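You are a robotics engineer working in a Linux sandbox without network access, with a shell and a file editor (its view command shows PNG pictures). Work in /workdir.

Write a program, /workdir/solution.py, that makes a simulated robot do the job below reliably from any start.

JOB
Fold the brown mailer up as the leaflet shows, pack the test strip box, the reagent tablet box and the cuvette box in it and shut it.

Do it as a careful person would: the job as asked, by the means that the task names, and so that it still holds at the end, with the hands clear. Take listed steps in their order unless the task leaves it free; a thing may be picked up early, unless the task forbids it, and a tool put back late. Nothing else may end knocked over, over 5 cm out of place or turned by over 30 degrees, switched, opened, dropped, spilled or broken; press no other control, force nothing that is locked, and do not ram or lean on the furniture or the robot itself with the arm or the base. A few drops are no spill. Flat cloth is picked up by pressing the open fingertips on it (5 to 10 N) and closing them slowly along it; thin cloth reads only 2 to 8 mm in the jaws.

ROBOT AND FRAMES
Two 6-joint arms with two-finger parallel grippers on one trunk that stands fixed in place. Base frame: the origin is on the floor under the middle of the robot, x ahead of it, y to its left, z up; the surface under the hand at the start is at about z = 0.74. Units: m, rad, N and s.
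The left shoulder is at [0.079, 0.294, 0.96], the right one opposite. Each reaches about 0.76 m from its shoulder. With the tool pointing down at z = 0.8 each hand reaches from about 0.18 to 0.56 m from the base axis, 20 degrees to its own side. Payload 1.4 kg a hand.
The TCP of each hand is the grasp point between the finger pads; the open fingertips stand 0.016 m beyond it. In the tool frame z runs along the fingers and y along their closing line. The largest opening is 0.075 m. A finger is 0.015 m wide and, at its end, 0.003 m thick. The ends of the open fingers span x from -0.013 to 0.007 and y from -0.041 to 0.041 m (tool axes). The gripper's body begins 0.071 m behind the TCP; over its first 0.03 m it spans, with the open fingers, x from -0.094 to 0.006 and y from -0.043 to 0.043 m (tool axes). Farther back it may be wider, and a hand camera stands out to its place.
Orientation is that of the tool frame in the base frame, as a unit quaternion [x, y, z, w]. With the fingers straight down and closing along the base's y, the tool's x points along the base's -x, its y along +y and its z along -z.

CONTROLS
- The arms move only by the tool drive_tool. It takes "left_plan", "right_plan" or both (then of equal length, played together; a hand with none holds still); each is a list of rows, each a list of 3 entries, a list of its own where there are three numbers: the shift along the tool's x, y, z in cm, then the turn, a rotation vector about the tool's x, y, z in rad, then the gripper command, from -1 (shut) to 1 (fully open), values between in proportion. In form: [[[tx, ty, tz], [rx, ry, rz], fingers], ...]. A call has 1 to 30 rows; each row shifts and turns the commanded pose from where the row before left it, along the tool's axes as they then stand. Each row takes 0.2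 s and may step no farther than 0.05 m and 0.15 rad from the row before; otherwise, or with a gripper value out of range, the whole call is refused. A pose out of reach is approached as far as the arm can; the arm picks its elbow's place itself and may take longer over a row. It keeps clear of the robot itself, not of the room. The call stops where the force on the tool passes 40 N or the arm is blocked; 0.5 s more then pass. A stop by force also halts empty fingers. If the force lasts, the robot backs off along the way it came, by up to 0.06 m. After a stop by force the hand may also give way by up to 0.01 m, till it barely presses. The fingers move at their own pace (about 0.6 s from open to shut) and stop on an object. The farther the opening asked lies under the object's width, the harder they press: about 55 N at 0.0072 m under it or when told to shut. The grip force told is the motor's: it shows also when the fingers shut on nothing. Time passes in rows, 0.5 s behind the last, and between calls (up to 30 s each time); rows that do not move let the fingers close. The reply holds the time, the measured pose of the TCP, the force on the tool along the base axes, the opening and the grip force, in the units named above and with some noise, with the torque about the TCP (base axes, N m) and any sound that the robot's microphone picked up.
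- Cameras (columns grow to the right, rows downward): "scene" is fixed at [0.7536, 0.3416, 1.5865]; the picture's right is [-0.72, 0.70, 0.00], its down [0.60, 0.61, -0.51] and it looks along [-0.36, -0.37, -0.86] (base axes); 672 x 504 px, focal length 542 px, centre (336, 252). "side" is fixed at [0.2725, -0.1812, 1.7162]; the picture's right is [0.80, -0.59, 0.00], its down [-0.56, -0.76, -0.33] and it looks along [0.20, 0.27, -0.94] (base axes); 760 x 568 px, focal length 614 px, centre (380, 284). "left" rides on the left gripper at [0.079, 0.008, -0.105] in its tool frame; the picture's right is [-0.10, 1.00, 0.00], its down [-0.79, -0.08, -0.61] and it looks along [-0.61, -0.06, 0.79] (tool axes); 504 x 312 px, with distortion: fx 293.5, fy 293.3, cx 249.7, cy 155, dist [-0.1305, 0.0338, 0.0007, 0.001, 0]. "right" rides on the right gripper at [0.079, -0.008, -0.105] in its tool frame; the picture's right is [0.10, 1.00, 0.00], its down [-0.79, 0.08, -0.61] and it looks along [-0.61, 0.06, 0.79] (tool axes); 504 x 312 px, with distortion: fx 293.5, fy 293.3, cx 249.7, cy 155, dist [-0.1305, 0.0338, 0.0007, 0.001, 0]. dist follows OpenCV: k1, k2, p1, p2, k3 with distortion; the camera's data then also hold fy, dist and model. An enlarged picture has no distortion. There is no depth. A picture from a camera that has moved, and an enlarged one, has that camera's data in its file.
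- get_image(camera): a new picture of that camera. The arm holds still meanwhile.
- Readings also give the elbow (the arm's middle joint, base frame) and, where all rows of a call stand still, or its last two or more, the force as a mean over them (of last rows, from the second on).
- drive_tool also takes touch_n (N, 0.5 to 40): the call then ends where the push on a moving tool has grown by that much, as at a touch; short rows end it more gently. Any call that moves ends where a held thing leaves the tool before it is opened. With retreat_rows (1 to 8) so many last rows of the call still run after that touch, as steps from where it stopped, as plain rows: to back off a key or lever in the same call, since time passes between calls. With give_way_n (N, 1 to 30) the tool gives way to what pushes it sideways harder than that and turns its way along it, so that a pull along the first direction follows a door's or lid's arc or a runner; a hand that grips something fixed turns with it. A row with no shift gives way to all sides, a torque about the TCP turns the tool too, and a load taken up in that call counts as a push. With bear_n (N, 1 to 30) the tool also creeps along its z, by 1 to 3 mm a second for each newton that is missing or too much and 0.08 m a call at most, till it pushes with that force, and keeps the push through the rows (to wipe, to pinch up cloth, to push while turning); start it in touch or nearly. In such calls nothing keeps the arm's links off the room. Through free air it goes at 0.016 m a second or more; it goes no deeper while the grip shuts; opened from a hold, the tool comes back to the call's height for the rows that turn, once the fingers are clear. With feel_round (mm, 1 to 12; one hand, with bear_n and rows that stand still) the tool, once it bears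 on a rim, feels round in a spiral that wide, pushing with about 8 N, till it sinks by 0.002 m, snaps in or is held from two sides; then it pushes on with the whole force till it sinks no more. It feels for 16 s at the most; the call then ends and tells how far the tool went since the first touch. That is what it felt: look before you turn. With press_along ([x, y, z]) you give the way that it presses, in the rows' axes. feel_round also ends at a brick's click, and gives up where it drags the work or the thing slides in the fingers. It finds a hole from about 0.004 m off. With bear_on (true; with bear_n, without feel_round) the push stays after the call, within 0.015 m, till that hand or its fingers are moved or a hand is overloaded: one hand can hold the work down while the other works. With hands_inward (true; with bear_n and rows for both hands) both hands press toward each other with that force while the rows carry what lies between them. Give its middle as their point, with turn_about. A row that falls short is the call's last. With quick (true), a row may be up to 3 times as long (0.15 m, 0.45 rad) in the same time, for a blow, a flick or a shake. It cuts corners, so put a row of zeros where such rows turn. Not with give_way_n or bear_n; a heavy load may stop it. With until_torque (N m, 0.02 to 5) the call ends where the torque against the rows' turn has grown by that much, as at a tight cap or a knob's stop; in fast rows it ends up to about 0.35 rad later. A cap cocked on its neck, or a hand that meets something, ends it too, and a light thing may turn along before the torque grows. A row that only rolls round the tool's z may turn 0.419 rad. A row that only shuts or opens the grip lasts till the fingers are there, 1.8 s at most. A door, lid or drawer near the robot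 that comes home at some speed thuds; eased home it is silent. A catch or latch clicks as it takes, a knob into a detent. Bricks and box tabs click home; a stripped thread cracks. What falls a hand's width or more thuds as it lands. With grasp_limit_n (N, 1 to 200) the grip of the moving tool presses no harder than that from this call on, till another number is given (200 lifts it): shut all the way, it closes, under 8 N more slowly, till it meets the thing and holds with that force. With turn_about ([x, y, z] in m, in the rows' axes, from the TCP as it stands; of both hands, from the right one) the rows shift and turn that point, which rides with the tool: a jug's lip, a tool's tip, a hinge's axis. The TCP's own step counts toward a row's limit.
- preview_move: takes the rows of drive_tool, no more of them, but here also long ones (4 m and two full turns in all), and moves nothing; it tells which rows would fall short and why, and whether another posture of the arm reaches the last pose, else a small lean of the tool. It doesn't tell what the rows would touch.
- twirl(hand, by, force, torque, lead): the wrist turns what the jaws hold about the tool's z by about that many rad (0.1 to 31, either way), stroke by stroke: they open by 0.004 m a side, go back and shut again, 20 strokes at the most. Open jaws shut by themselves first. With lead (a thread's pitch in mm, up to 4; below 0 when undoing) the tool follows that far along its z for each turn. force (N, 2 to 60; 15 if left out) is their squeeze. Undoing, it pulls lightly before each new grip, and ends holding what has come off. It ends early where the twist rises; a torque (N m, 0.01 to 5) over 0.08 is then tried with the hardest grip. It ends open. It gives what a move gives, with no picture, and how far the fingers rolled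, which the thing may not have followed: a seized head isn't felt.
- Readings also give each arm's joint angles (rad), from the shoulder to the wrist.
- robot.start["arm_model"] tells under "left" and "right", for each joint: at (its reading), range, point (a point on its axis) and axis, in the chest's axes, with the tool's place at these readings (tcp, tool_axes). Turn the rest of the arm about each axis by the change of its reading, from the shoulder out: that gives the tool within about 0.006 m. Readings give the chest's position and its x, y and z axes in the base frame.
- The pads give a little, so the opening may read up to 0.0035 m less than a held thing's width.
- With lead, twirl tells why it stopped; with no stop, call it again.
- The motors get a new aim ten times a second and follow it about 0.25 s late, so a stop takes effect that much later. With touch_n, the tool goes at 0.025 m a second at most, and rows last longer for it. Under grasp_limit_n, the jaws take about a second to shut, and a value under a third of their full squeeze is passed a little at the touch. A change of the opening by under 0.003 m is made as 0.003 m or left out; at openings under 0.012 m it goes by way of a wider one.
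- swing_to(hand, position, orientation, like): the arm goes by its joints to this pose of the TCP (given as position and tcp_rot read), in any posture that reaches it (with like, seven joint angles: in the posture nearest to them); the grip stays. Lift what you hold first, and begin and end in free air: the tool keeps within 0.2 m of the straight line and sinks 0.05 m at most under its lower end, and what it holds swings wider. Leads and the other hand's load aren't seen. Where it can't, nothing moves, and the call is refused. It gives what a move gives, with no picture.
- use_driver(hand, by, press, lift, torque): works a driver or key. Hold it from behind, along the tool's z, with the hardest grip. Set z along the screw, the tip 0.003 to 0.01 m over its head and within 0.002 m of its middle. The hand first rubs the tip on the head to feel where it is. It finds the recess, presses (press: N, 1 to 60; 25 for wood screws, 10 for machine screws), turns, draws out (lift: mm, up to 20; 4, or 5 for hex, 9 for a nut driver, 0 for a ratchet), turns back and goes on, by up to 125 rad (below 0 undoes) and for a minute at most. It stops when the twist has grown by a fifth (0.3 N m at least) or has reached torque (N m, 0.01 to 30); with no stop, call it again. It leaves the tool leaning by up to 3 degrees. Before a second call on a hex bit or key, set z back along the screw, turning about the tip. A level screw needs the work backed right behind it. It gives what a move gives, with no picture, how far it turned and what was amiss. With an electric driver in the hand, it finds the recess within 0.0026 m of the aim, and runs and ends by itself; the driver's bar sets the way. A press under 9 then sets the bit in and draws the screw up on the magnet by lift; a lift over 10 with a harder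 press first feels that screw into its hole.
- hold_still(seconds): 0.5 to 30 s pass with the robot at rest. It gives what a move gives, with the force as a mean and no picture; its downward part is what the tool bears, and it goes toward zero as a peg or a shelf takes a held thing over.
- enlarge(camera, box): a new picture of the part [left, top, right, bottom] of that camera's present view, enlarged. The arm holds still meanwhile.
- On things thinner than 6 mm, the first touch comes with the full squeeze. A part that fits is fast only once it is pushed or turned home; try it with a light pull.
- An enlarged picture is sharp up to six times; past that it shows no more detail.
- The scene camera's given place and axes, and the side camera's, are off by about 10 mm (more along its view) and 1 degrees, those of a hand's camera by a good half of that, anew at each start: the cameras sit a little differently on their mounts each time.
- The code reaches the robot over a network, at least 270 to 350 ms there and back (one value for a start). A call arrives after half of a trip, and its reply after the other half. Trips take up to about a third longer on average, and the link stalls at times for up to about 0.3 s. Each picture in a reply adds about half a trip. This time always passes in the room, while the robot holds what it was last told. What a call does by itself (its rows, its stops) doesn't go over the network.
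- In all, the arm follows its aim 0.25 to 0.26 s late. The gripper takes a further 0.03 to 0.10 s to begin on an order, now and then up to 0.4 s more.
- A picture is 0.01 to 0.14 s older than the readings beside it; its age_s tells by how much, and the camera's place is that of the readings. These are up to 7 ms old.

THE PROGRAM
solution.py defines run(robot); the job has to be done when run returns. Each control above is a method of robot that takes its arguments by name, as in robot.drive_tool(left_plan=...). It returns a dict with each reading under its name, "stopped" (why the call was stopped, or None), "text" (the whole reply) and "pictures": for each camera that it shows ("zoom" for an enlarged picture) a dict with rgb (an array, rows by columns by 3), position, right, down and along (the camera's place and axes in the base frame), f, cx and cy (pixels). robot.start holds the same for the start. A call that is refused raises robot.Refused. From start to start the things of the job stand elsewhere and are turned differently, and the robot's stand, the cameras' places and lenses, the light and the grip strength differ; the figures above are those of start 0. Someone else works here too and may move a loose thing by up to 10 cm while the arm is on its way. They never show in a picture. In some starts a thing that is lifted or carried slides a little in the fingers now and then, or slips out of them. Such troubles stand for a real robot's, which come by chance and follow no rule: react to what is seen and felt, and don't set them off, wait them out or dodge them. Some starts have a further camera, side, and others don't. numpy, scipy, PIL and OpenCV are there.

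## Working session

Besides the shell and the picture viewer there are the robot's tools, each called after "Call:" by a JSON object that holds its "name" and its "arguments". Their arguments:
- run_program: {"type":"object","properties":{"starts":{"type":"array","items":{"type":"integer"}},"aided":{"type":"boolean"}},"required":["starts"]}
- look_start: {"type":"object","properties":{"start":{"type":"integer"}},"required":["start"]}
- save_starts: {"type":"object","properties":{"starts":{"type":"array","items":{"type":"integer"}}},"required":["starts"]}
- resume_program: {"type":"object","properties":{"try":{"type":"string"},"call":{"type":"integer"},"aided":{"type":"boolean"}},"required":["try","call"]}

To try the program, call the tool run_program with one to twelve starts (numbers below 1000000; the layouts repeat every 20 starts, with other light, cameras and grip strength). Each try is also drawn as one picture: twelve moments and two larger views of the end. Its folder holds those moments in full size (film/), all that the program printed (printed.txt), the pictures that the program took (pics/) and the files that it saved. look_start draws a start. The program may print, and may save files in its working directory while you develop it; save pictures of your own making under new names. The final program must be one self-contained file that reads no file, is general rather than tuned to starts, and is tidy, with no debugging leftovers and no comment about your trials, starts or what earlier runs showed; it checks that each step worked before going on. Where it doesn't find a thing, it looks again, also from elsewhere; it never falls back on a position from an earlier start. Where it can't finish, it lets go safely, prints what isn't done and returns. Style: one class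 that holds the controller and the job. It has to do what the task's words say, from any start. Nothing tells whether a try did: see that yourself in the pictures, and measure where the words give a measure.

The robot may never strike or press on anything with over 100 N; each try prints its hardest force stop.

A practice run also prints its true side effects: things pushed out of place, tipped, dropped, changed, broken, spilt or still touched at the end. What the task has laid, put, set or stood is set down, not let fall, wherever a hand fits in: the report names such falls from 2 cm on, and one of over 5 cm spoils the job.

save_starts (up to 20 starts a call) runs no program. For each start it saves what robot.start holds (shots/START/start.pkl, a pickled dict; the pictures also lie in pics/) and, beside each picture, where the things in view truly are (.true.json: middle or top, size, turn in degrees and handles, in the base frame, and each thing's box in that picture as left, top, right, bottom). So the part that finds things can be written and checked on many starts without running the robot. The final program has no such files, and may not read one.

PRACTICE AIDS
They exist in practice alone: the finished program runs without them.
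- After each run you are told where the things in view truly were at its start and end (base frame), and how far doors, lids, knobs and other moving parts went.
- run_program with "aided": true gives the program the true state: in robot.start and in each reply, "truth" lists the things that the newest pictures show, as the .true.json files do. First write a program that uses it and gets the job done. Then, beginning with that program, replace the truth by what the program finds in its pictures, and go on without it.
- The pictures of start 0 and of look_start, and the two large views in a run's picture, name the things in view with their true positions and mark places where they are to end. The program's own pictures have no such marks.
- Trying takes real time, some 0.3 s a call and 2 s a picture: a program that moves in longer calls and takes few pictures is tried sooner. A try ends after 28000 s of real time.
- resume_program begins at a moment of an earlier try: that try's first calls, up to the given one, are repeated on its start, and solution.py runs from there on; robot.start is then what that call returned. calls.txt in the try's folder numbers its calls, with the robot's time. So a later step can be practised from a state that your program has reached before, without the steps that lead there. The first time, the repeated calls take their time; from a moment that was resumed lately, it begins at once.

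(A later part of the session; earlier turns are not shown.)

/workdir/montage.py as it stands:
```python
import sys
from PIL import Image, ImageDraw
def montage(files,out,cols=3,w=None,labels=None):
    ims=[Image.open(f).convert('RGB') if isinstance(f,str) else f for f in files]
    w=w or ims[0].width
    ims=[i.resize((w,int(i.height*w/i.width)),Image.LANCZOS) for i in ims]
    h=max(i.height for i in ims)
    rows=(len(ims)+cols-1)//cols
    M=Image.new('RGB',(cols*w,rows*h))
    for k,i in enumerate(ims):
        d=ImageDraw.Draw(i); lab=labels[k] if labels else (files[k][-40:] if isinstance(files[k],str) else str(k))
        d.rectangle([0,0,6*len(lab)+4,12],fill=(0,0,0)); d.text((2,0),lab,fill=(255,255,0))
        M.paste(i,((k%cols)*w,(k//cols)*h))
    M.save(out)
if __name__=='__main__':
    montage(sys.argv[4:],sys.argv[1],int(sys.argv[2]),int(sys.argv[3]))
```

```bash
cd /workdir; cat p3_ctrl.py; wc -l p1_geom.py p2_vision.py p3_ctrl.py p4_job.py dev.py
```

```text
class Trouble(Exception):
    """A step of the job could not be done."""


class Interrupted(Trouble):
    """A move did not go as planned; the step can be tried again."""


class Slipped(Interrupted):
    """What the fingers pressed on has slid out of them."""


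class MailerPacker:
    """The controller of both arms, and the job."""

    def __init__(self, robot):
        self.robot = robot
        self.reading = robot.start
        chest = np.array(robot.start['chest position'])
        self.arms = {hand: nominal_arm(robot.start['arm_model'][hand], chest) for hand in HANDS}
        self.errors = {hand: USUAL_ERRORS.copy() for hand in HANDS}
        self.aim = {hand: self.read_pose(hand) for hand in HANDS}
        self.opening = {hand: self.gap(hand) for hand in HANDS}
        self.place = None
        self.folds = dict.fromkeys(PANELS, 0.0)
        self.free_depth = None
        self.free_sides = -SURE_WIDTH, SURE_WIDTH
        self.boxes = {}
        self.views = []
        self.clicks = 0
        self.pressed_home = False

    # ---- Where the hands are

    def read_pose(self, hand):
        return (np.array(self.reading[hand + '_position']) * 1000,
                Rotation.from_quat(self.reading[hand + '_tcp_rot']).as_matrix())

    def gap(self, hand):
        return self.reading[hand + '_finger_gap'] * 1000

    def joints(self, hand):
        coarse = np.array(self.reading[hand + '_joint angles'])[JOINTS]
        return solve_joints(lambda q: chain(self.arms[hand], q), *self.read_pose(hand), coarse)[0]

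    def pose(self, hand, place=None):
        """Where the middle between the fingertips truly is, and the attitude, in the mailer's frame."""
        tcp, tool = true_chain(self.arms[hand], self.joints(hand), self.errors[hand])[:2]
        rot, origin = frame_of(self.place if place is None else place)
        return rot.T @ (tcp + TIP * tool[:, 2] - origin), rot.T @ tool

    # ---- Moving

    def command_for(self, hand, tip, tool, push, joints, place):
        """The pose to command so that the fingertips stand at tip and exert push."""
        arm, errors = self.arms[hand], self.errors[hand]
        rot, origin = frame_of(place)
        tip, tool = rot @ tip + origin, rot @ tool
        joints = solve_joints(lambda q: true_chain(arm, q, errors), tip - TIP * tool[:, 2], tool, joints)[0]
        points, axes = true_chain(arm, joints, errors)[2:]
        give = (np.cross(axes, tip - points) @ (rot @ push[:3]) + axes @ (rot @ push[3:])) / JOINT_STIFFNESS
        return chain(arm, joints + give)[:2]

    def wrist_stop(self, hand):
        return WRIST_STOP - max(self.errors[hand][3], 0)

    def can_reach(self, hand, station):
        """Whether a hand can take a station over the table, clear of the robot and of what stands around."""
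        arm, (tip, tool) = self.arms[hand], station[:2]
        joints, miss = solve_joints(lambda q: true_chain(arm, q, self.errors[hand]),
                                    tip + TABLE * Z - TIP * tool[:, 2], tool, self.joints(hand))
        margin = np.minimum(joints - arm['range'][:, 0], arm['range'][:, 1] - joints).min()
        x, y, z = (tip + HAND_CORNERS @ tool.T).T
        hits = (x < ROBOT_FRONT) & (z < 200) | (x > self.free_depth + 20) & (np.abs(y) < 280)
        hits |= (y < self.free_sides[0] - 5) | (y > self.free_sides[1] + 5)
        hits |= np.hypot(x - arm['points'][1, 0], y - arm['points'][1, 1]) < 80
        return (miss < 1 and margin > 0.06 and joints[2] > ELBOW_STOP and joints[3] < self.wrist_stop(hand)
                and not hits.any())

    def move(self, left=None, right=None, step=45, spin=8, place=None, **options):
        """Drives each hand through its stations, both in step with each other.

        A station is (tip, attitude[, opening[, push]]). step and spin limit a row, in mm and degrees.
        """
        place = self.place if place is None else place
        ways = {hand: [] if way is None else way if isinstance(way, list) else [way]
                for hand, way in zip(HANDS, (left, right))}
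        joints, rows = {hand: self.joints(hand) for hand in HANDS}, {hand: [] for hand in HANDS}
        for k in range(max(map(len, ways.values()))):
            ends, moving = dict(self.aim), [hand for hand in HANDS if k < len(ways[hand])]
            for hand in moving:
                tip, tool, opening, push = (*ways[hand][k], None, None)[:4]
                push = np.r_[[] if push is None else push, np.zeros(6)][:6]
                ends[hand] = self.command_for(hand, np.array(tip, float), tool, push, joints[hand], place)
                self.opening[hand] = self.opening[hand] if opening is None else opening
            for poses in list(rows_between(self.aim, ends, step, spin)):
                for hand in moving:
                    poses[hand], joints[hand] = within_limits(self.arms[hand], *poses[hand], joints[hand],
                                                              self.wrist_stop(hand))
                for aim in list(rows_between(self.aim, poses, 46, 8.4)):
                    for hand, (tcp, tool) in self.aim.items():
                        rows[hand].append([(tool.T @ (aim[hand][0] - tcp) / 10).tolist(),
                                           turn_vector(tool.T @ aim[hand][1]).tolist(),
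                                           float(np.clip(2 * self.opening[hand] / OPEN - 1, -1, 1))])
                    self.aim = aim
        for k in range(0, len(rows['left']), 30):
            self.reading = self.robot.drive_tool(left_plan=rows['left'][k:k + 30],
                                                 right_plan=rows['right'][k:k + 30], **options)
            self.clicks += self.reading['text'].count('click')
            if self.reading['stopped'] or 'out of reach' in self.reading['text']:
                reason = self.reading['stopped'] or 'a pose was out of reach'
                self.settle()
                raise (Slipped if 'left the tool' in reason else Interrupted)(reason)

    def drive(self, hand, way, **options):
        self.move(**{hand: way}, **options)

    def sweep(self, hand, stick, start, end, drift):
        """Pushes a panel round its crease, which shifts by drift(), from the angle start to end.

        stick(angle) gives the station. The finger is kept on its arc, a little ahead of where it has got to.
        """
        angles = np.arange(start - 20, end + 20)
        arc = np.array([stick(angle)[0] for angle in angles])
        reached, offset = start, np.zeros(3)
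        for _ in range(int(end - start) // 4):
            tip, tool, opening, push = stick(min(reached + 14, end))
            self.drive(hand, (tip + drift() + offset, tool, opening, push), step=8)
            misses = arc + drift() - self.pose(hand)[0]
            nearest = np.linalg.norm(misses, axis=1).argmin()
            offset += 0.7 * misses[nearest] + push * (angles[nearest] < reached + 5)
            offset *= min(1, 25 / np.linalg.norm(offset))
            reached = max(reached, angles[nearest])
            if reached >= end:
                return

    def guide(self, hand, stations):
        """Takes a hand through its stations, making up for how far its load pushes it off each."""
        offset = np.zeros(3)
        for tip, tool, opening, push in stations:
            for _ in range(3):
                with contextlib.suppress(Slipped):
                    self.drive(hand, [(tip + offset, tool, opening, push)] * 2, step=5)
                miss = tip - self.pose(hand)[0]
                offset = tool @ np.clip(tool.T @ (offset + 0.7 * miss), [-20, -20, -5], [20, 20, 4])
                if np.linalg.norm(miss) < 3:
                    break

    def rider(self, hand, point):
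        """A function that tells how far a point that rides with this hand has gone since now."""
        tip, tool = self.pose(hand)
        arm = tool.T @ (np.array(point) - tip)

        def drift():
            tip_now, tool_now = self.pose(hand)
            return tip_now + tool_now @ arm - point
        return drift

    def wait(self, seconds):
        self.reading = self.robot.hold_still(seconds=seconds)

    def settle(self):
        """Sets the commanded poses anew where the hands stand; stops and long rows of steps blur them."""
        for hand in HANDS:
            tcp, tool = self.aim[hand] = self.read_pose(hand)
            with contextlib.suppress(self.robot.Refused):
                self.reading = self.robot.swing_to(hand=hand, position=(tcp / 1000).tolist(),
                                                   orientation=Rotation.from_matrix(tool).as_quat().tolist(),
                                                   like=self.reading[hand + '_joint angles'])

    def pinches_card(self, hand):
        return 0.5 < self.gap(hand) < 7

    def let_go(self):
        """Opens the grips and draws the hands back along their fingers, one that steadies the card last."""
        for hand in sorted(HANDS, key=self.pinches_card):
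            gap = self.gap(hand)
            here = (*self.pose(hand, BASE), 26 if self.pinches_card(hand) else 0 if gap < 1 else max(gap + 8, 56))
            with contextlib.suppress(Interrupted):
                self.drive(hand, [here] * 4 + [backed(here, np.clip(170 - here[0][2], 0, 100))], place=BASE,
                           step=20, grasp_limit_n=200)

    def attempt(self, action, done, *outcomes, tries=3):
        """Repeats an action till a look shows its result. outcomes are the folds that it may leave."""
        reason = 'it did not take'
        for _ in range(tries):
            if done():
                return
            try:
                action()
            except Interrupted as trouble:
                reason = str(trouble)
                self.let_go()
            self.survey(*outcomes)
        if not done():
            raise Trouble(reason)

    # ---- Seeing

    def view_of(self, name, picture):
        """A picture with its camera's true pose and the maps that the fits use."""
        view = {key: picture[key] for key in ('rgb', 'f', 'fy', 'cx', 'cy', 'dist') if key in picture}
        view['rot'] = Rotation.from_matrix([picture['right'], picture['down'], picture['along']]).as_matrix()
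        view['eye'] = np.array(picture['position']) * 1000
        view['brown'] = brownness(view['rgb'])
        view['hidden'] = np.zeros(view['brown'].shape, np.uint8)
        view['depth'] = 900.0
        if name in HANDS:
            tcp, tool = self.read_pose(name)
            view.update(depth=145.0, joints=self.joints(name),
                        mount=(view['rot'] @ tool, tool.T @ (view['eye'] - tcp)))
            view['rot'], view['eye'] = self.hand_camera(name, view, self.errors[name])
            view['hidden'] = own_fingers(view['rgb']).astype(np.uint8)
            view['brown'][view['hidden'] > 0] = 0
        return view

    def hand_camera(self, hand, view, errors):
        tcp, tool = true_chain(self.arms[hand], view['joints'], errors)[:2]
        return view['mount'][0] @ turn(-errors[12:15]) @ tool.T, tcp + tool @ (view['mount'][1] + errors[15:])

    def look(self, name):
        """A picture, taken again if the arm was still swinging."""
        for _ in range(3):
            view = self.view_of(name, self.robot.get_image(camera=name)['pictures'][name])
            if name not in HANDS or np.linalg.norm(view['mount'][1] - CAMERA * [1, SIDE[name], 1]) < 2.5:
                break
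            self.wait(1)
        return view

    def look_from(self, postures, hands=HANDS, place=None):
        """Pictures by the hands' cameras from these postures."""
        views = []
        for posture in postures:
            with contextlib.suppress(Interrupted):
                self.move(**{hand: [stance(hand, *posture, OPEN)] * 2 for hand in hands}, place=place)
            views += [self.look(hand) for hand in hands]
        return views

    def solve_errors(self, shots):
        """Finds both arms' errors and the blank's place from hand pictures fitted to the flat blank."""
        start, ends = self.place.copy(), {}
        for hand in HANDS:
            views = [view for name, view, _, _ in shots if name == hand]
            light = np.percentile([view['rgb'].max(2) for view in views], 70, axis=0).astype(np.float32)
            rot, eye = views[0]['mount']
            ends[hand] = views[0], [fingertip_pixel(light, guess)
                                    for guess in to_pixels(views[0], (FINGER_ENDS - eye) @ rot.T)]

        def state(z):
            return ({hand: USUAL_ERRORS + ERROR_SPREAD * z[18 * k:][:18] for k, hand in enumerate(HANDS)},
                    start + z[36:] * [30, 30, 5])

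        def misses(z):
            errors, place = state(z)
            true_rot, true_origin = frame_of(place)
            out = [z]
            for hand, view, (seen_rot, seen_origin), weight in shots:
                back = seen_rot @ true_rot.T
                rot, eye = self.hand_camera(hand, view, errors[hand])
                rot, eye = rot @ back.T, back @ (eye - true_origin) + seen_origin
                out.append(weight @ np.r_[turn_vector(view['rot'] @ rot.T),
                                          view['rot'] @ (eye + view['depth'] * rot[2] - view['eye'])
                                          - view['depth'] * Z])
            for hand, (view, pixels) in ends.items():
                rot, eye = view['mount'][0] @ turn(-errors[hand][12:15]), view['mount'][1] + errors[hand][15:]
                out.append(2 * (to_pixels(view, (FINGER_ENDS - eye) @ rot.T) - pixels).ravel())
            return np.concatenate(out)

        result = least_squares(misses, np.zeros(39), loss='soft_l1', f_scale=2, max_nfev=15)
        self.errors, self.place = state(result.x)
        return result.cost / len(shots)

    def calibrate(self):
        """Learns where the hands truly are from pictures of the flat blank; gives the misfit that is left."""
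        level = np.array([np.clip(self.place[0], 340, 380), self.place[1], 0])
        shots = []
        for posture in CALIBRATION:
            for hand, view in zip(HANDS, self.look_from([posture], place=level)):
                place = rough_fit([view], self.place, {})[0]
                fit = fit_mailer([view], place, {}, [1e-3] * 3, camera_doubt=(4.5, 15), reach=24)
                if fit and fit['count'] > 70:
                    spread = 2 * fit['spread'][3:, 3:] + np.diag([np.radians(0.1) ** 2] * 3 + [0.16] * 3)
                    shots.append((hand, fit['views'][0], frame_of(place),
                                  np.linalg.cholesky(np.linalg.inv(spread)).T))
        enough = all(sum(shot[0] == hand for shot in shots) >= 4 for hand in HANDS)
        return self.solve_errors(shots) if enough else np.inf

    def viewpoint(self):
        return np.clip(self.place, [300, -30, -10], [430, 30, 10])

    def survey(self, *outcomes, hands=HANDS):
        """Looks at the mailer to find its place and folds, which are as before or near one of the outcomes."""
        for postures, place in ((WATCH, self.viewpoint()), (SEARCH[:2], BASE)):
            self.views = self.look_from(postures, hands, place)
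            if hands == HANDS:
                self.settle()
            if self.estimate(self.views, outcomes):
                return
        raise Interrupted('the mailer is not where it was')

    def estimate(self, views, outcomes):
        views = [against_table(view, self.free_depth) for view in views]
        creases = [name for name in PANELS if any(name in outcome for outcome in outcomes)]
        doubts = {name: 2 for name in ('front', 'back', 'lid')} | {name: 8 for name in creases}
        start = self.place
        for _ in range(4):
            place, folds = max((rough_fit(views, start, {**self.folds, **outcome}, creases)
                                for outcome in (*outcomes, {})), key=lambda state: covered_card(views, *state))
            fit = fit_mailer(views, place, folds, [5, 5, 2], doubts, reach=10)
            if not fit or fit['count'] < 0.3 * fit['expected']:
                start = wide_fit(views, start, self.folds)
            elif np.linalg.norm((fit['place'] - start)[:2]) > 25:
                start = fit['place']
            else:
                self.place, self.folds = fit['place'], fit['folds']
                self.folds['floor'] *= self.folds['back'] < 28  # a raised lid no longer weighs the blank over
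                return True
        return False

  228 p1_geom.py
  361 p2_vision.py
  321 p3_ctrl.py
  577 p4_job.py
  103 dev.py
 1590 total
```

```bash
cd /workdir; sed -n 1,50p p4_job.py | head -5; grep -n "SIDE_ROLL" -A22 p1_geom.py | head -60; grep -n "TUCK" -A6 p1_geom.py; cat dev.py; sed -n 222,270p p4_job.py
```

```text
    def get_ready(self):
        """Finds the blank, calibrates both arms on it and measures the free table."""
        views = [self.view_of(name, picture) for name, picture in self.robot.start['pictures'].items()]
        for posture in OVERVIEW:
50:SIDE_ROLL = [(205, 9, -10, 56, 0, 0, 0), (198, 30, -12, 56, 0, -0.5, 1.5), (183, 56, -16, 56, 0, -1, 1.5),
51-             (160, 82, -20, 56, 30, -1.5, 1), (132, 98, -24, 56, 58, -2, 0.5), (104, 103, -28, 56, 60, -2.5, 0),
52-             (85, 98, -28, 56, 60, -5.3, -1), (75, 89, -28, 54, 54, -4.5, -3.5), (70, 75, -28, 35, 46, -2.5, -6),
53-             (69, 61, -28, 18, 42, 0, -7.5), (61, 46, -28, 5, 46, 2, -6), (55, 28, -28, 0, 48, 3, -5),
54-             (56, 20, -28, 0, 46, 3, -3)]
55-
56-# The way of the fingers that tuck the flap in: the angles of lid and flap, how far down the flap
57-# the finger bears, the lean and the push along u and z.
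58-TUCK = [(47, 74, 22, -4, 0, -3), (50, 82, 26, -12, 1, -3.5), (52, 95, 30, -20, 2.5, -4), (53, 108, 32, -25, 4, -4.5),
59-        (54, 120, 32, -25, 4.7, -4.8), (59, 119, 31, -25, 4.7, -4.8), (64, 115, 27, -25, 5, -5),
60-        (69, 110, 22, -25, 5, -5)]
61-
62-
63-def blank_panels():
64-    """Name -> (parent, point on the crease, crease axis, outline) for every panel of the blank.
65-
66-    The floor's own crease stands for the whole mailer rocking on the foot of its back wall.
67-    """
68-    def both(half):
69-        return half + [(u, -v) for u, v in half[::-1]]
70-
71-    panels = {
72-        'floor': (None, (54, 0), V, both([(-54, 98), (54, 98)])),
58:TUCK = [(47, 74, 22, -4, 0, -3), (50, 82, 26, -12, 1, -3.5), (52, 95, 30, -20, 2.5, -4), (53, 108, 32, -25, 4, -4.5),
59-        (54, 120, 32, -25, 4.7, -4.8), (59, 119, 31, -25, 4.7, -4.8), (64, 115, 27, -25, 5, -5),
60-        (69, 110, 22, -25, 5, -5)]
61-
62-
63-def blank_panels():
64-    """Name -> (parent, point on the crease, crease axis, outline) for every panel of the blank.


# ======== development only
import pickle, time, os, sys, glob, traceback
np.set_printoptions(precision=1,suppress=True,linewidth=220)
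LOG=open('log.txt','w');T0=time.time()
def log(*a): LOG.write(' '.join(map(str,a))+'\n'); LOG.flush()
NM={'front wall':'front','back wall':'back','lid':'lid','tuck flap':'flap'}
for _h in HANDS: NM.update({f'{_h} front ear':f'{_h} front ear',f'{_h} back ear':f'{_h} back ear',f'{_h} outer wall':f'{_h} outer',f'{_h} wall top':f'{_h} top',f'{_h} inner wall':f'{_h} inner',f'{_h} lid wing':f'{_h} wing'})
def short(n): return ''.join(w[0] for w in n.split()) if ' ' in n else n
class Spy:
    def __init__(s,robot,n=0,truth={}): s.r=robot; s.start=robot.start; s.Refused=robot.Refused; s.n=n; s.truth={**truth,**{t['name']:t for t in robot.start.get('truth',[])}}
    def __getattr__(s,k):
        def f(**kw):
            s.n+=1; r=getattr(s.r,k)(**kw)
            s.truth.update({t['name']:t for t in r.get('truth') or []})
            return r
        return f
_fb=find_boxes
def find_boxes(view,name):
    R=_fb(view,name); t=DEV.tbox(name)
    if sys._getframe(1).f_code.co_name=='close_look' or sys._getframe(2).f_code.co_name=='close_look':
        log(f'B #{DEV.robot.n} {short(name)}',*[f'{r[0]:.2f} {r[1]} err {None if t is None else np.r_[(r[1]-t)[:2],((r[1]-t)[2]+90)%180-90]}' for r in R if r[0]>.4]); DEV.dump('box',dict(views=[view],name=name,truth=t))
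    elif name=='cuvette box': DEV.dump('far',dict(views=[view],truth={b:DEV.tbox(b) for b in BOXES}))
    return R
class Dev(MailerPacker):
    TRUTH=False; DUMP=True; BLIND=False
    def survey(s,*a,**k):
        if not s.BLIND: return super().survey(*a,**k)
        s.place=s.tplace(); s.folds.update(s.tfolds()); s.folds['floor']*=s.folds['back']<30; s.last.update(U=0,V=0,TH=0)
    def __init__(s,robot,ck=None):
        global DEV; DEV=s
        if ck:
            if isinstance(ck,tuple):
                fh=open(f'/workdir/runs/{ck[0]}/states.pkl','rb'); d=None
                try:
                    while 1:
                        e=pickle.load(fh)
                        if e['calls']==ck[1]: d=e
                except EOFError: pass
            else: d=pickle.load(open('/workdir/runs/'+ck+'.pkl','rb'))
            s.__dict__.update(d); s.robot=Spy(robot,d['calls'],d.get('truth',{})); s.reading={**s.reading,**robot.start}
        else: super().__init__(Spy(robot)); s.bias=np.zeros(3); s.next=0
        s.last={}; s.views=[]; s.__dict__.setdefault('clicks',0); s.__dict__.setdefault('pressed_home',False); s.__dict__.setdefault('free_sides',(-550,550))
    def save(s,name):
        d={k:v for k,v in s.__dict__.items() if k not in('robot','views')}; d['calls']=s.robot.n; d['truth']=s.robot.truth; d['reading']={k:v for k,v in s.reading.items() if k!='pictures'}
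        pickle.dump(d,open(name+'.pkl','ab' if name=='states' else 'wb'))
    def dump(s,kind,d):
        if s.DUMP:
            d['views']=[{k:(cv2.imencode('.png',x)[1] if k=='rgb' else x) for k,x in v.items() if k not in('brown','hidden')} for v in d['views']]
            pickle.dump(d,open(f'{kind}_{s.robot.n:03d}_{len(glob.glob(kind+"_*")):03d}.pkl','wb'))
    def tbox(s,name):
        t=s.robot.truth.get(name)
        if t: return np.array([t['centre'][0]*1000,t['centre'][1]*1000,(t['yaw']+90+180)%360-180])+s.bias
    def tplace(s): return s.tbox('brown mailer')
    def tfolds(s): return {NM[n[13:]]:t['now'] for n,t in s.robot.truth.items() if 'now' in t}|({'floor':s.robot.truth['brown mailer']['tilt']} if s.robot.truth else {})
    def state(s):
        if s.tplace() is None or s.place is None: return ''
        t=s.robot.truth['brown mailer']; st={**s.tfolds(),**dict(zip(('U','V','TH'),s.in_mailer_frame(s.tplace())))}
        o=' '.join(f'{short(k)}={v:.0f}' for k,v in st.items() if abs(v-s.last.get(k,0))>1.2); s.last.update({k:v for k,v in st.items() if abs(v-s.last.get(k,0))>1.2}); return o
    def move(s,left=None,right=None,**kw):
        try: super().move(left,right,**kw)
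        finally:
            f=sys._getframe(1)
            while f.f_code.co_name in('drive','sweep','look_from','rest','guide'): f=f.f_back
            o=f"  #{s.robot.n} {f.f_code.co_name}:{f.f_lineno}"
            for h,w in zip(HANDS,(left,right)):
                if w is not None:
                    w=w[-1] if isinstance(w,list) else w; p=s.pose(h,kw.get('place'))[0]
                    o+=f" |{h[0]} {p.round().astype(int)} e{p-w[0]} F{np.round(s.reading[h+'_wrist_force']).astype(int)} g{s.gap(h):.1f}"
            ex=[l[:60]+l[60:][-70:] for l in s.reading['text'].split('\n') if not (l.startswith(('left_','right_','time','chest','stops so')) or 'joints allow' in l)]
            log(o,*ex,'>',s.state()); s.save('states')
    def wait(s,seconds): super().wait(seconds); log(f'  #{s.robot.n} wait >',s.state()); s.save('states')
    def let_go(s): log('X let_go',repr(sys.exc_info()[1])); super().let_go()
    def solve_errors(s,shots):
        p=s.place; s.dump('cal',dict(views=[x[1] for x in shots],rest=[(x[0],x[2],x[3]) for x in shots],place=p,arms=s.arms)); c=super().solve_errors(shots)
        if s.tplace() is not None: s.bias=s.bias+s.place-s.tplace()
        log(f'C cost {c:.1f} shots {len(shots)} coarse {p} -> {s.place} bias {s.bias}'); return c
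    def is_packed(s,name):
        sh=[round(float(share_inside(v,name,s.place)),2) for v in s.views]; t=s.tbox(name); t=None if t is None else s.in_mailer_frame(t)
        log('B inside',short(name),*sh,'true',t,s.robot.truth.get(name,{}).get('tilt'))
        return super().is_packed(name)
    def search(s):
        r=super().search(); log('B search',s.free_sides,{short(k):(len(v),v[:1]) for k,v in r.items()}); return r
    def estimate(s,views,creases):
        p,f=s.place.copy(),dict(s.folds); s.dump('sv',dict(views=views,place=p,folds=f,creases=creases,tplace=s.tplace(),tfolds=s.tfolds())); t0=time.time()
        if not super().estimate(views,creases):
            log('X estimate failed')
            if not s.TRUTH: return False
        tf=s.tfolds()
        log(f'S #{s.robot.n} {s.place} err {None if s.tplace() is None else s.place-s.tplace()}',' '.join(f'{short(k)}={v:.0f}'+(f'({s.folds[k]:.0f})' if abs(s.folds[k]-v)>2.5 else '') for k,v in tf.items() if abs(v)>2.5 or abs(s.folds[k])>2.5) if tf else {short(k):round(v) for k,v in s.folds.items() if abs(v)>2})
        if s.TRUTH: s.place=s.tplace(); s.folds.update(tf); s.folds['floor']*=s.folds['back']<30
        s.last.update(U=0,V=0,TH=0); s.save('states'); return True
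    def go(s,last=99):
        for i,(text,step) in enumerate(list(s.steps())):
            if s.next<=i<=last:
                log(f'== {i} {text}{s.free_depth if i==1 else str()}: call {s.robot.n} t {s.reading["time"]:.0f} real {time.time()-T0:.0f}'); s.next=i; s.save(f'ck{i}')
                try: step()
                except (Trouble,s.robot.Refused) as e: log('X FAILED',text,repr(e)); return
                except Exception: log('X',traceback.format_exc()); return
        s.next=last+1; s.save(f'ck{last+1}'); log(f'== end: call {s.robot.n} t {s.reading["time"]:.0f} real {time.time()-T0:.0f}')
        for b in BOXES:
            if s.tbox(b) is not None: log('E',b,s.in_mailer_frame(s.tbox(b)),s.robot.truth[b]['centre'][2],s.robot.truth[b]['tilt'])
        for _ in range(3):  # rocking frees a finger that is wedged in the slit beside the ear
            self.drive('left', [(backed(loose, distance)[0], about(U, rock) @ loose[1])
                                for rock, distance in ((0, 3), (12, 4), (-12, 6), (12, 8), (0, 14))], spin=6)
            if self.reading['left_wrist_force'][2] > -6:
                break
        self.drive('left', backed(loose, 50))
        self.move(right=up)

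    def holder(self, u, v, tool, press, pull=0):
        """The stations that bring shut fingertips down to hold the card, and those that lift them."""
        on = (np.array([u, v, 2.0]), tool, 0)
        return ([backed(on, 50), shifted(on, 6 * Z), shifted(on, Z), (*on, -press / 2 * Z), (*on, [pull, 0, -press])],
                [shifted(on, 2 * Z), shifted(on, 10 * Z), backed(on, 50)])

    def lift_back(self):
        """Takes the lid's left wing between the open fingers and swings the back wall half up."""
        def fork(angle, push=0, out=0):
            tool, rot = about(-V, 15 + angle / 4) @ attitude(0, 0, 60), about(-V, angle)
            edge = [54, 138.5 + out, CARD / 2] + rot @ [131, 0, -CARD / 2]
            return (edge + 16 * tool[:, 2] - 6 * tool[:, 0] + 15 * closing_line(tool, Z), tool, 30,
                    push * rot @ [0, -0.4, 1])

        down, up = self.holder(-5, -30, attitude(90, -20, -30), 20)
        start = self.folds['back'] - 2.5
        self.move(stance('left', (140, 190, 90), (-45, 0, 30), 30), down[0])
        self.move(fork(start, out=35), down)
        self.move(fork(start), step=15)
        self.move([fork(angle, 2.2) for angle in np.linspace(start + 9, 110, 10)], step=20)
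        self.wait(4)
        self.move([fork(angle) for angle in (95, 80, 65, 55)] + [fork(55, out=60)], step=20)
        self.move(right=up)

    def overfold_front(self):
        """Pushes the front wall so far over that it springs back to upright."""
        def stick(angle, push=0, off=0, over=10):
            tool = attitude(np.interp(angle, [90, 140], [90, 125]), -18, -25)
            radius, over = np.interp(angle, [90, 115], [60, 50]), np.interp(angle, [90, 120], [over, 0])
            tip = [-54, -28, CARD / 2] + about(V, angle) @ [-radius, 0, -CARD / 2]
            return tip + over * tool[:, 2] - (4 + off) * U, tool, 0, push * about(V, max(angle, 45)) @ Z

        down, up = self.holder(30, -26, attitude(-90, 8, 30), 26, -3)
        start = max(self.folds['front'] - 7, 10)
        self.move(down[0], shifted(stick(start, off=8), 50 * Z))
        self.move(down, stick(start, off=8))
        self.move(right=[stick(start, 7.5)] * 3, step=8)
        self.move(right=[stick(angle, 7.5) for angle in (20, 30, 45, 60, 72) if angle > start], step=8)
        for push in (7.5, 9.5, 11.5):  # the finger may go deeper only once the wall is steep
            if self.pose('right')[0][0] < -82:
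                self.move(right=[stick(72, push, over=9)] * 2)
```

```bash
cd /workdir; cat runs/085_start134/log.txt | tail -60 | cut -c1-260; ls runs/088_start134/pics | tail -30
```

```text
  #334 snap_in:1327 |l [-12  97  17] e[-6.5  2.6 -0.1] F[-5 -1 24] g8.4 > li=120
  #335 snap_in:1327 |l [-14  98  13] e[-8.4  3.9 -0.6] F[-5  1 30] g8.4 > lt=60
  #336 snap_in:1327 |l [-15  99  11] e[-8.9  4.5  0.4] F[-6  2 35] g8.6 > li=119
  #337 snap_in:1328 |l [-8 96 18] e[-2.5  1.7  4.5] F[-12   4  25] g8.4 > lt=61
  #338 snap_in:1329 |l [-5 91 16] e[ 0.6 -2.7  2.2] F[ 0 -1  1] g19.7 > lt=56 li=113 back=81
  #339 snap_in:1330 |l [-52  94  98] e[ 0.5 -1.  -0.4] F[ 3 -1 -2] g22.6 > lt=36 li=72 lo=52 lbe=87 V=-0
  #340 front_wall_held:1238 |r [ -58 -101   96] e[ 1.1  0.1 -1.8] F[ 0  0 -3] g30.5 > front=86
  #341 survey:885 |l [-30 161 171] e[-0.1  0.7  0.7] F[-2  0 -1] g74.9 |r [ -30 -160  169] e[ 0.1  0.3 -1.2] F[-2  0  0] g74.9 > 
  #344 survey:885 |l [  9 169 170] e[-1.  -0.9  0.4] F[-2  0 -1] g74.9 |r [   9 -169  169] e[-0.8  0.6 -0.5] F[2 1 1] g74.9 > 
  #347 survey:885 |l [-40 191 111] e[-0.1  1.4  0.8] F[0 0 2] g74.9 |r [ -41 -192  110] e[-1.1 -1.7  0.4] F[3 1 0] g74.9 > 
S #351 [372.6   7.    0.3] err [ 0.6  1.1 -0.5] front=86 rfe=88 lfe=90 lt=36(53) li=72(91) lo=52 back=81 rbe=90(93) lbe=87(90) lw=10(13) lid=6(3)
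  #352 front_wall_held:1230 |r [-56 -54  34] e[-0.2  0.2  0.7] F[-2 -1  1] g36.0 > 
  #353 front_wall_held:1231 |r [-56 -53  33] e[-0.1  0.9  0. ] F[-1 -1  1] g2.4 > 
  #354 front_wall_held:1234 |r [-56 -56  32] e[-0.4 -2.3 -1.6] F[-1  1  9] g2.4 > front=88
  #355 survey:885 |l [-31 159 170] e[-1.4 -0.9 -0.1] F[-4  1 -1] g74.9 > 
  #357 survey:885 |l [ 10 170 169] e[-0.1  0.  -0.8] F[3 0 1] g74.9 > 
  #359 survey:885 |l [-40 190 110] e[-0.2 -0.   0.4] F[ 1 -1  0] g74.9 > 
S #360 [373.8   6.3   0.5] err [ 1.7  0.4 -0.4] front=88 rfe=88 lfe=90 lt=36(53) li=72(91) lo=52 back=80 rbe=90(93) lbe=87(90) lw=10(13) lid=6
  #361 nudge_back_wall:1289 |l [92 81 38] e[-0.2  1.1  0.1] F[0 0 1] g0.0 > U=-2
  #362 nudge_back_wall:1290 |l [54 78 39] e[-6.  -1.9 -1.1] F[ 5  2 -1] g0.0 > front=90 back=90 lw=8 floor=2 U=-4 TH=1
  #363 nudge_back_wall:1291 |l [ 80 170  62] e[-0.4 -0.1  1.6] F[-3 -2  1] g0.0 > front=88 back=88 floor=0
  #364 roll_over:1308 |l [ -6 251  13] e[0.4 0.8 1.8] F[-1 -2  2] g0.0 > 
  #365 roll_over:1309 |l [ -6 206   9] e[-0.1  0.9 -0.3] F[0 1 1] g0.0 > 
  #366 roll_over:1310 |r [-54 -56  31] e[-0.9 -1.8 -2.1] F[-2  0 13] g2.4 > front=91 back=86 U=-2
  #367 roll_over:1311 |l [ -8 118  81] e[-1.6 -3.   2.5] F[ 1  0 -1] g61.0 > lo=56
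  #368 roll_over:1313 |l [-11  91  64] e[-5.4  0.5 -3. ] F[-2  2  2] g54.0 > lo=80 lbe=88
  #369 roll_over:1313 |l [-15  91  51] e[-9.2  2.5 -3.3] F[-3  1  4] g42.2 > lt=39 li=79 lo=77 lbe=102
  #372 roll_over:1313 |l [-10  79  48] e[-4.4  0.4 19.8] F[1 0 2] g47.0 > lt=26 li=95 lo=85 back=91 lbe=114 lw=12
X let_go Interrupted('stopped in row 4 (left hand): the force on the tool passed its limit at 54 N (the readings are from after the stop); the commanded pose is now the measured one')
  #373 let_go:771 |l [316  92 136] e[-1.1  1.4 -0.1] F[ 2  0 -1] g55.9 > lt=36 li=72 back=86
  #374 let_go:771 |r [ 323 -106  113] e[ 0.5 -0.  -1.6] F[-3  0 -2] g26.4 > front=86 lo=52
  #375 survey:885 |l [-30 161 170] e[ 0.2  0.5 -0.1] F[-5  0 -1] g74.9 |r [ -29 -158  171] e[0.8 1.7 0.9] F[-2  0  0] g74.9 > lbe=87
  #378 survey:885 |l [ 10 170 171] e[0.1 0.1 0.8] F[-1  1  0] g74.9 |r [  10 -170  170] e[-0.2  0.1  0. ] F[-4 -2 -2] g74.9 > 
  #381 survey:885 |l [-40 190 111] e[-0.2  0.2  1.2] F[-2  0  0] g74.9 |r [ -40 -190  111] e[-0.1  0.2  0.7] F[1 1 1] g74.9 > 
S #385 [373.6   6.4   0.9] err [0.5 0.5 0.1] front=86 rfe=88 lfe=90 lt=36(59) li=72(50) lo=52 back=86 rbe=90(93) lbe=87(90) lw=12 lid=5(0)
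  #386 front_wall_held:1230 |r [-56 -54  36] e[0.  0.  2.6] F[-2 -1  2] g36.0 > 
  #387 front_wall_held:1231 |r [-55 -54  36] e[1.  0.4 2.8] F[-1 -1  1] g2.4 > U=1
  #388 front_wall_held:1234 |r [-54 -56  34] e[ 1.3 -2.4  0.6] F[-1  0 18] g2.4 > front=87
  #389 survey:885 |l [-29 160 170] e[ 1.1 -0.1  0.3] F[5 0 1] g74.9 > lid=-1
  #391 survey:885 |l [  9 170 169] e[-1.1 -0.1 -1.5] F[-1  0 -2] g74.9 > 
  #393 survey:885 |l [-40 190 110] e[0.2 0.2 0.4] F[ 1 -2  0] g74.9 > 
S #394 [376.1   5.9   1.3] err [1.  0.  0.5] front=88 rfe=88 lfe=90 lt=36(59) li=72(50) lo=52 back=85 rbe=90(93) lbe=87(90) lw=12
  #395 nudge_back_wall:1289 |l [90 80 39] e[-1.8 -0.5  0.7] F[ 2  1 -1] g0.0 > 
  #396 nudge_back_wall:1290 |l [57 79 40] e[-3.2 -0.5 -0.1] F[ 3  0 -1] g0.0 > back=91 lw=6 U=-2
  #397 nudge_back_wall:1291 |l [ 80 169  61] e[ 0.4 -0.6  0.7] F[-6 -2  2] g0.0 > back=87 lw=8
  #398 roll_over:1308 |l [ -7 249  12] e[-0.6 -1.1  1.1] F[-2 -1  2] g0.0 > 
  #399 roll_over:1309 |l [ -6 204   8] e[-0.5 -0.8 -0.8] F[ 2  1 -1] g0.0 > 
  #400 roll_over:1310 |r [-55 -54  34] e[-1.2  0.1  0.2] F[-2 -1 19] g2.4 > front=91
  #401 roll_over:1311 |l [ -9 119  81] e[-2.9 -2.   2.7] F[ 2  0 -1] g61.0 > lo=57
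  #402 roll_over:1313 |l [-11  91  66] e[-4.7 -0.1 -1.1] F[0 2 1] g54.0 > lo=84 lbe=89
  #403 roll_over:1313 |l [-15  91  50] e[-8.7  2.5 -4.4] F[-2  2  5] g42.2 > lt=39 li=79 lo=78 lbe=100
  #406 roll_over:1313 |l [-10  80  45] e[-3.9  0.8 16.9] F[-1  1  2] g47.3 > lt=22 li=102 lo=86 back=90 lbe=109 lw=14
X let_go Interrupted('stopped in row 4 (left hand): the force on the tool passed its limit at 49 N (the readings are from after the stop); the commanded pose is now the measured one')
  #407 let_go:771 |l [318  86 133] e[ 0.  -0.4 -0.7] F[ 0  0 -2] g56.2 > lt=35 li=72 back=86 lw=13 V=2
  #408 let_go:771 |r [ 327 -108  116] e[ 0.2 -1.4 -0.3] F[-1  0 -2] g26.4 > front=86 lo=52
  #409 survey:885 |l [-29 160 171] e[1.  0.4 0.8] F[ 3 -1  1] g74.9 |r [ -30 -160  170] e[ 0.2  0.4 -0.2] F[-2  0 -1] g74.9 > lbe=87
  #412 survey:885 |l [ 10 170 170] e[0.1 0.3 0.4] F[ 2 -1  0] g74.9 |r [  10 -170  170] e[-0.1  0.3 -0. ] F[2 1 0] g74.9 > 
  #415 survey:885 |l [-40 190 110] e[ 0.3  0.2 -0.1] F[1 0 2] g74.9 |r [ -40 -191  110] e[-0.3 -0.8 -0.4] F[2 0 1] g74.9 > 
S #419 [375.5   7.9   1.5] err [ 0.5  0.1 -0.3] front=86 rfe=88 lfe=89 lt=35(58) li=72(49) lo=52 back=86 rbe=90(93) lbe=87(90) lw=13
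X FAILED roll the left wall Trouble('stopped in row 4 (left hand): the force on the tool passed its limit at 49 N (the readings are from after the stop); the commanded pose is now the measured one')
362_left.json
362_left.png
370_right.json
370_right.png
371_left.json
371_left.png
373_right.json
373_right.png
374_left.json
374_left.png
376_right.json
376_right.png
377_left.json
377_left.png
379_right.json
379_right.png
380_left.json
380_left.png
382_right.json
382_right.png
383_left.json
383_left.png
```

```bash
cd /workdir; grep -n "== 11" -A32 runs/085_start134/log.txt | cut -c1-220; echo; cat runs/088_start134/log.txt | cut -c1-240 | head -40; ls runs/088_start134/pics | head -30
```

```text
207:== 11 roll the left wall: call 306 t 583 real 1220
208-  #307 front_wall_held:1230 |r [-58 -55  33] e[-1.1 -1.2 -0. ] F[-3 -2  2] g36.0 > 
209-  #308 front_wall_held:1231 |r [-57 -55  33] e[-0.4 -1.1 -0. ] F[-2 -1  1] g2.4 > 
210-  #309 front_wall_held:1234 |r [-56 -57  32] e[-0.5 -3.2 -1.8] F[ 0  1 10] g2.4 > front=87
211-  #310 survey:885 |l [-30 160 169] e[-0.   0.  -0.6] F[2 0 0] g74.9 > 
212-  #312 survey:885 |l [  9 170 170] e[-0.6 -0.4  0.1] F[ 1 -1  1] g74.9 > 
213-  #314 survey:885 |l [-40 191 111] e[0.1 1.4 0.7] F[-1  0  1] g74.9 > 
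214-S #315 [371.8   5.9   0.1] err [ 0.8 -0.   0.3] front=87 rfe=88 lfe=90 back=80 rbe=90(93) lbe=87(90) lw=9(13) lid=6
215-  #316 nudge_back_wall:1289 |l [92 79 40] e[-0.5 -1.1  1.9] F[ 4  0 -2] g0.0 > 
216-  #317 nudge_back_wall:1290 |l [55 80 40] e[-4.7 -0.3  0.4] F[ 4  2 -1] g0.0 > front=88 back=92 U=-2
217-  #318 nudge_back_wall:1291 |l [ 80 168  60] e[ 0.4 -2.5  0.2] F[-4 -2  2] g0.0 > back=88
218-  #319 roll_over:1305 |l [ -8 250  12] e[-1.9  0.4  1.3] F[-3 -2  3] g0.0 |r [-51 -58  48] e[ 1.6 -0.1 -1. ] F[ 0  1 -3] g2.4 > front=87 ro=3 back=86 floor=7 U=0
219-  #320 roll_over:1309 |l [ -8 205   9] e[-1.8 -0.1  0.1] F[ 1  3 -2] g0.0 > 
220-  #321 roll_over:1310 |r [-53 -57  31] e[-0.  -3.3 -2. ] F[ 0  0 16] g2.4 > front=91 ro=1 lt=5 li=4 lo=8 floor=0
221-  #322 roll_over:1311 |l [ -7 120  81] e[-1.4 -0.9  3.2] F[1 1 0] g61.0 > lt=7 li=6 lo=84 V=-2
222-  #323 roll_over:1313 |l [-10  89  70] e[-4.  -2.4  2.9] F[ 4  1 -1] g54.0 > lt=29 li=14 lo=90 lbe=92
223-  #324 roll_over:1313 |l [-10  89  54] e[-3.8  0.1 -0.6] F[-2  1  5] g42.2 > lt=70 li=34 lo=87
224-  #325 roll_over:1313 |l [-10  87  26] e[-4.1  7.9 -1.6] F[-1  2  4] g46.3 > lt=57 li=90 lo=88 back=76 lbe=89
225-  #326 roll_over:1313 |l [-9 86 19] e[-3.4  6.8 -0.7] F[1 0 4] g46.3 > lt=55 li=95
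226-  #327 snap_in:1318 |l [-9 84 22] e[-2.6 -2.  -0.3] F[ 2 -3 -4] g30.5 > lt=53 li=102
227-  #328 snap_in:1320 |l [-8 88 23] e[-2.1 -4.5 -0.5] F[ 2 -4  0] g20.9 > lt=50 li=113
228-  #329 snap_in:1320 |l [-9 91 22] e[-3.2 -2.  -0.8] F[-2  1  1] g14.2 > lt=53 li=119 lo=90
229-  #330 snap_in:1320 |l [-9 93 22] e[-2.7  0.2 -0.8] F[ 1 -5 -1] g11.0 > li=123
230-  #331 snap_in:1327 |l [-10  94  23] e[-3.9 -0.4 -0.3] F[0 0 1] g8.6 > lt=56
231-  #332 snap_in:1327 |l [-11  94  21] e[-5.2  0.2 -1.3] F[-1  0  8] g8.4 > li=122
232-  #333 snap_in:1327 |l [-11  95  19] e[-5.4  0.5 -0.9] F[ 0 -1 17] g8.4 > lt=58
233-  #334 snap_in:1327 |l [-12  97  17] e[-6.5  2.6 -0.1] F[-5 -1 24] g8.4 > li=120
234-  #335 snap_in:1327 |l [-14  98  13] e[-8.4  3.9 -0.6] F[-5  1 30] g8.4 > lt=60
235-  #336 snap_in:1327 |l [-15  99  11] e[-8.9  4.5  0.4] F[-6  2 35] g8.6 > li=119
236-  #337 snap_in:1328 |l [-8 96 18] e[-2.5  1.7  4.5] F[-12   4  25] g8.4 > lt=61
237-  #338 snap_in:1329 |l [-5 91 16] e[ 0.6 -2.7  2.2] F[ 0 -1  1] g19.7 > lt=56 li=113 back=81
238-  #339 snap_in:1330 |l [-52  94  98] e[ 0.5 -1.  -0.4] F[ 3 -1 -2] g22.6 > lt=36 li=72 lo=52 lbe=87 V=-0
239-  #340 front_wall_held:1238 |r [ -58 -101   96] e[ 1.1  0.1 -1.8] F[ 0  0 -3] g30.5 > front=86

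  #316 nudge_back_wall:1289 |l [92 79 39] e[-0.2 -1.   1.1] F[-2  1  3] g0.0 > front=87 rfe=88 lfe=90 back=80 rbe=90 lbe=87 lw=9 lid=6
  #317 nudge_back_wall:1290 |l [55 80 40] e[-4.6 -0.5  0.4] F[1 2 1] g0.0 > front=88 back=92 U=-2
  #318 nudge_back_wall:1291 |l [ 81 167  60] e[ 0.9 -2.5  0.4] F[-4 -3  1] g0.0 > back=88
  #319 roll_over:1305 |l [ -7 251  12] e[-1.3  0.9  1.1] F[-2 -1  2] g0.0 |r [-52 -58  47] e[ 1.3 -0.5 -1.4] F[ 1  1 -1] g2.4 > front=87 ro=3 back=86 floor=6 U=0
  #320 roll_over:1309 |l [ -8 205   9] e[-1.9 -0.4  0. ] F[ 2  2 -2] g0.0 > 
  #321 roll_over:1310 |r [-55 -57  31] e[-1.2 -3.2 -2.3] F[-1 -1 17] g2.4 > front=91 ro=1 lt=5 li=4 lo=9 floor=0
  #322 roll_over:1311 |l [ -7 119  81] e[-1.4 -1.4  2.9] F[ 2  1 -2] g61.0 > lt=7 li=6 lo=84 lbe=88 lw=12
P {'front': 91.1, 'rfe': 87.6, 'lfe': 89.8, 'lt': 7.0, 'li': 6.1, 'lo': 83.7, 'back': 85.6, 'rbe': 89.6, 'lbe': 88.1, 'lw': 11.7, 'lid': 5.9}
  #325 roll_over:1313 |l [-10  89  70] e[-4.  -2.1  3. ] F[1 3 3] g54.0 > lt=29 li=13 lo=90 lbe=90
P {'front': 91.1, 'rfe': 87.6, 'lfe': 90.0, 'lt': 28.7, 'li': 13.1, 'lo': 90.4, 'back': 85.6, 'rbe': 89.6, 'lbe': 90.1, 'lw': 11.7, 'lid': 5.9}
  #328 roll_over:1313 |l [-10  89  54] e[-3.7 -0.2 -0.7] F[-2  2  5] g42.5 > lt=82 li=19 lo=87 lbe=94
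P {'front': 91.1, 'rfe': 87.6, 'lfe': 89.9, 'lt': 82.3, 'li': 19.3, 'lo': 87.1, 'back': 85.6, 'rbe': 89.6, 'lbe': 94.4, 'lw': 11.7, 'lid': 5.9}
  #331 roll_over:1313 |l [-11  88  26] e[-4.9  8.9 -2.1] F[-1  1  2] g46.3 > lt=85 li=63 lo=88 back=83 lbe=89
P {'front': 91.2, 'rfe': 87.6, 'lfe': 89.9, 'lt': 85.1, 'li': 62.8, 'lo': 88.4, 'back': 82.6, 'rbe': 89.6, 'lbe': 89.2, 'lw': 11.7, 'lid': 5.9}
  #334 roll_over:1313 |l [-10  88  19] e[-4.2  9.1 -0.8] F[-2  0  2] g46.3 > li=66
P {'front': 91.1, 'rfe': 87.6, 'lfe': 89.9, 'lt': 85.8, 'li': 66.1, 'lo': 88.5, 'back': 82.8, 'rbe': 89.6, 'lbe': 89.2, 'lw': 11.7, 'lid': 5.9}
362_left.json
362_left.png
370_right.json
370_right.png
371_left.json
371_left.png
373_right.json
373_right.png
374_left.json
374_left.png
376_right.json
376_right.png
377_left.json
377_left.png
379_right.json
379_right.png
380_left.json
380_left.png
382_right.json
382_right.png
383_left.json
383_left.png
```

```bash
cd /workdir; ls -t runs/088_start134/pics/*.png | wc -l; ls runs/088_start134/pics/; tail -25 runs/088_start134/calls.txt | cut -c1-120; sed -n 63,100p p1_geom.py
```

```text
11
362_left.json
362_left.png
370_right.json
370_right.png
371_left.json
371_left.png
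373_right.json
373_right.png
374_left.json
374_left.png
376_right.json
376_right.png
377_left.json
377_left.png
379_right.json
379_right.png
380_left.json
380_left.png
382_right.json
382_right.png
383_left.json
383_left.png
312 596.1 s drive_tool
313 596.4 s get_image
314 599.1 s drive_tool
315 599.5 s get_image
316 603.0 s drive_tool
317 605.4 s drive_tool
318 607.1 s drive_tool
319 609.0 s drive_tool
320 610.3 s drive_tool
321 613.2 s drive_tool
322 616.9 s drive_tool
323 617.3 s get_image
324 617.9 s get_image
325 620.0 s drive_tool
326 620.4 s get_image
327 620.9 s get_image
328 623.2 s drive_tool
329 623.5 s get_image
330 624.1 s get_image
331 626.0 s drive_tool
332 626.3 s get_image
333 626.9 s get_image
334 628.1 s drive_tool
335 628.5 s get_image
336 629.1 s get_image
def blank_panels():
    """Name -> (parent, point on the crease, crease axis, outline) for every panel of the blank.

    The floor's own crease stands for the whole mailer rocking on the foot of its back wall.
    """
    def both(half):
        return half + [(u, -v) for u, v in half[::-1]]

    panels = {
        'floor': (None, (54, 0), V, both([(-54, 98), (54, 98)])),
        'front': ('floor', (-54, 0), V, both([(-54, 95), (-114.5, 95)])),
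        'back': ('floor', (54, 0), -V, both([(54, 95), (115, 95)])),
        'lid': ('back', (115, 0), -V, both([(115, 87), (220, 87)])),
        'flap': ('lid', (220, 0), -V, both([(220, 82), (253, 82), (263, 79), (271, 71), (273.7, 61)]))}
    ear = [(57, 95), (57.3, 140.5), (61, 144), (97.5, 144), (112.5, 120), (112.5, 95)]
    for hand, k in SIDE.items():
        for name, parent, crease, outline in (
                ('front ear', 'front', 95, [(-u, v) for u, v in ear]),
                ('back ear', 'back', 95, ear),
                ('outer', 'floor', 98.3, [(-55, 98.3), (-55, 159.4), (55, 159.4), (55, 98.3)]),
                ('top', hand + ' outer', 159.4, [(-51.5, 159.4), (-51.5, 166), (51.5, 166), (51.5, 159.4)]),
                ('inner', hand + ' top', 166, [(-51.5, 166), (-47.7, 224.5), (47.7, 224.5), (51.5, 166)]),
                ('front tab', hand + ' inner', 224.5, [(-38.5, 224.5), (-36.5, 228), (-20.5, 228), (-18, 224.5)]),
                ('back tab', hand + ' inner', 224.5, [(38.5, 224.5), (36.5, 228), (20.5, 228), (18, 224.5)]),
                ('wing', 'lid', 87, [(117.5, 87), (121, 102), (129, 114), (143, 127), (162, 138.5),
                                     (195, 138.5), (212, 87)])):
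            panels[f'{hand} {name}'] = (parent, (0, k * crease), k * U, [(u, k * v) for u, v in outline])
    return panels


PANELS = blank_panels()


def turn(vector):
    """The rotation matrix of a rotation vector in rad."""
    return cv2.Rodrigues(np.asarray(vector, float))[0]
```

```bash
cd /workdir; P=runs/088_start134/pics; python3 montage.py v/m.png 2 760 $P/373_right.png $P/376_right.png $P/379_right.png $P/382_right.png
```

```text
(no output)
```

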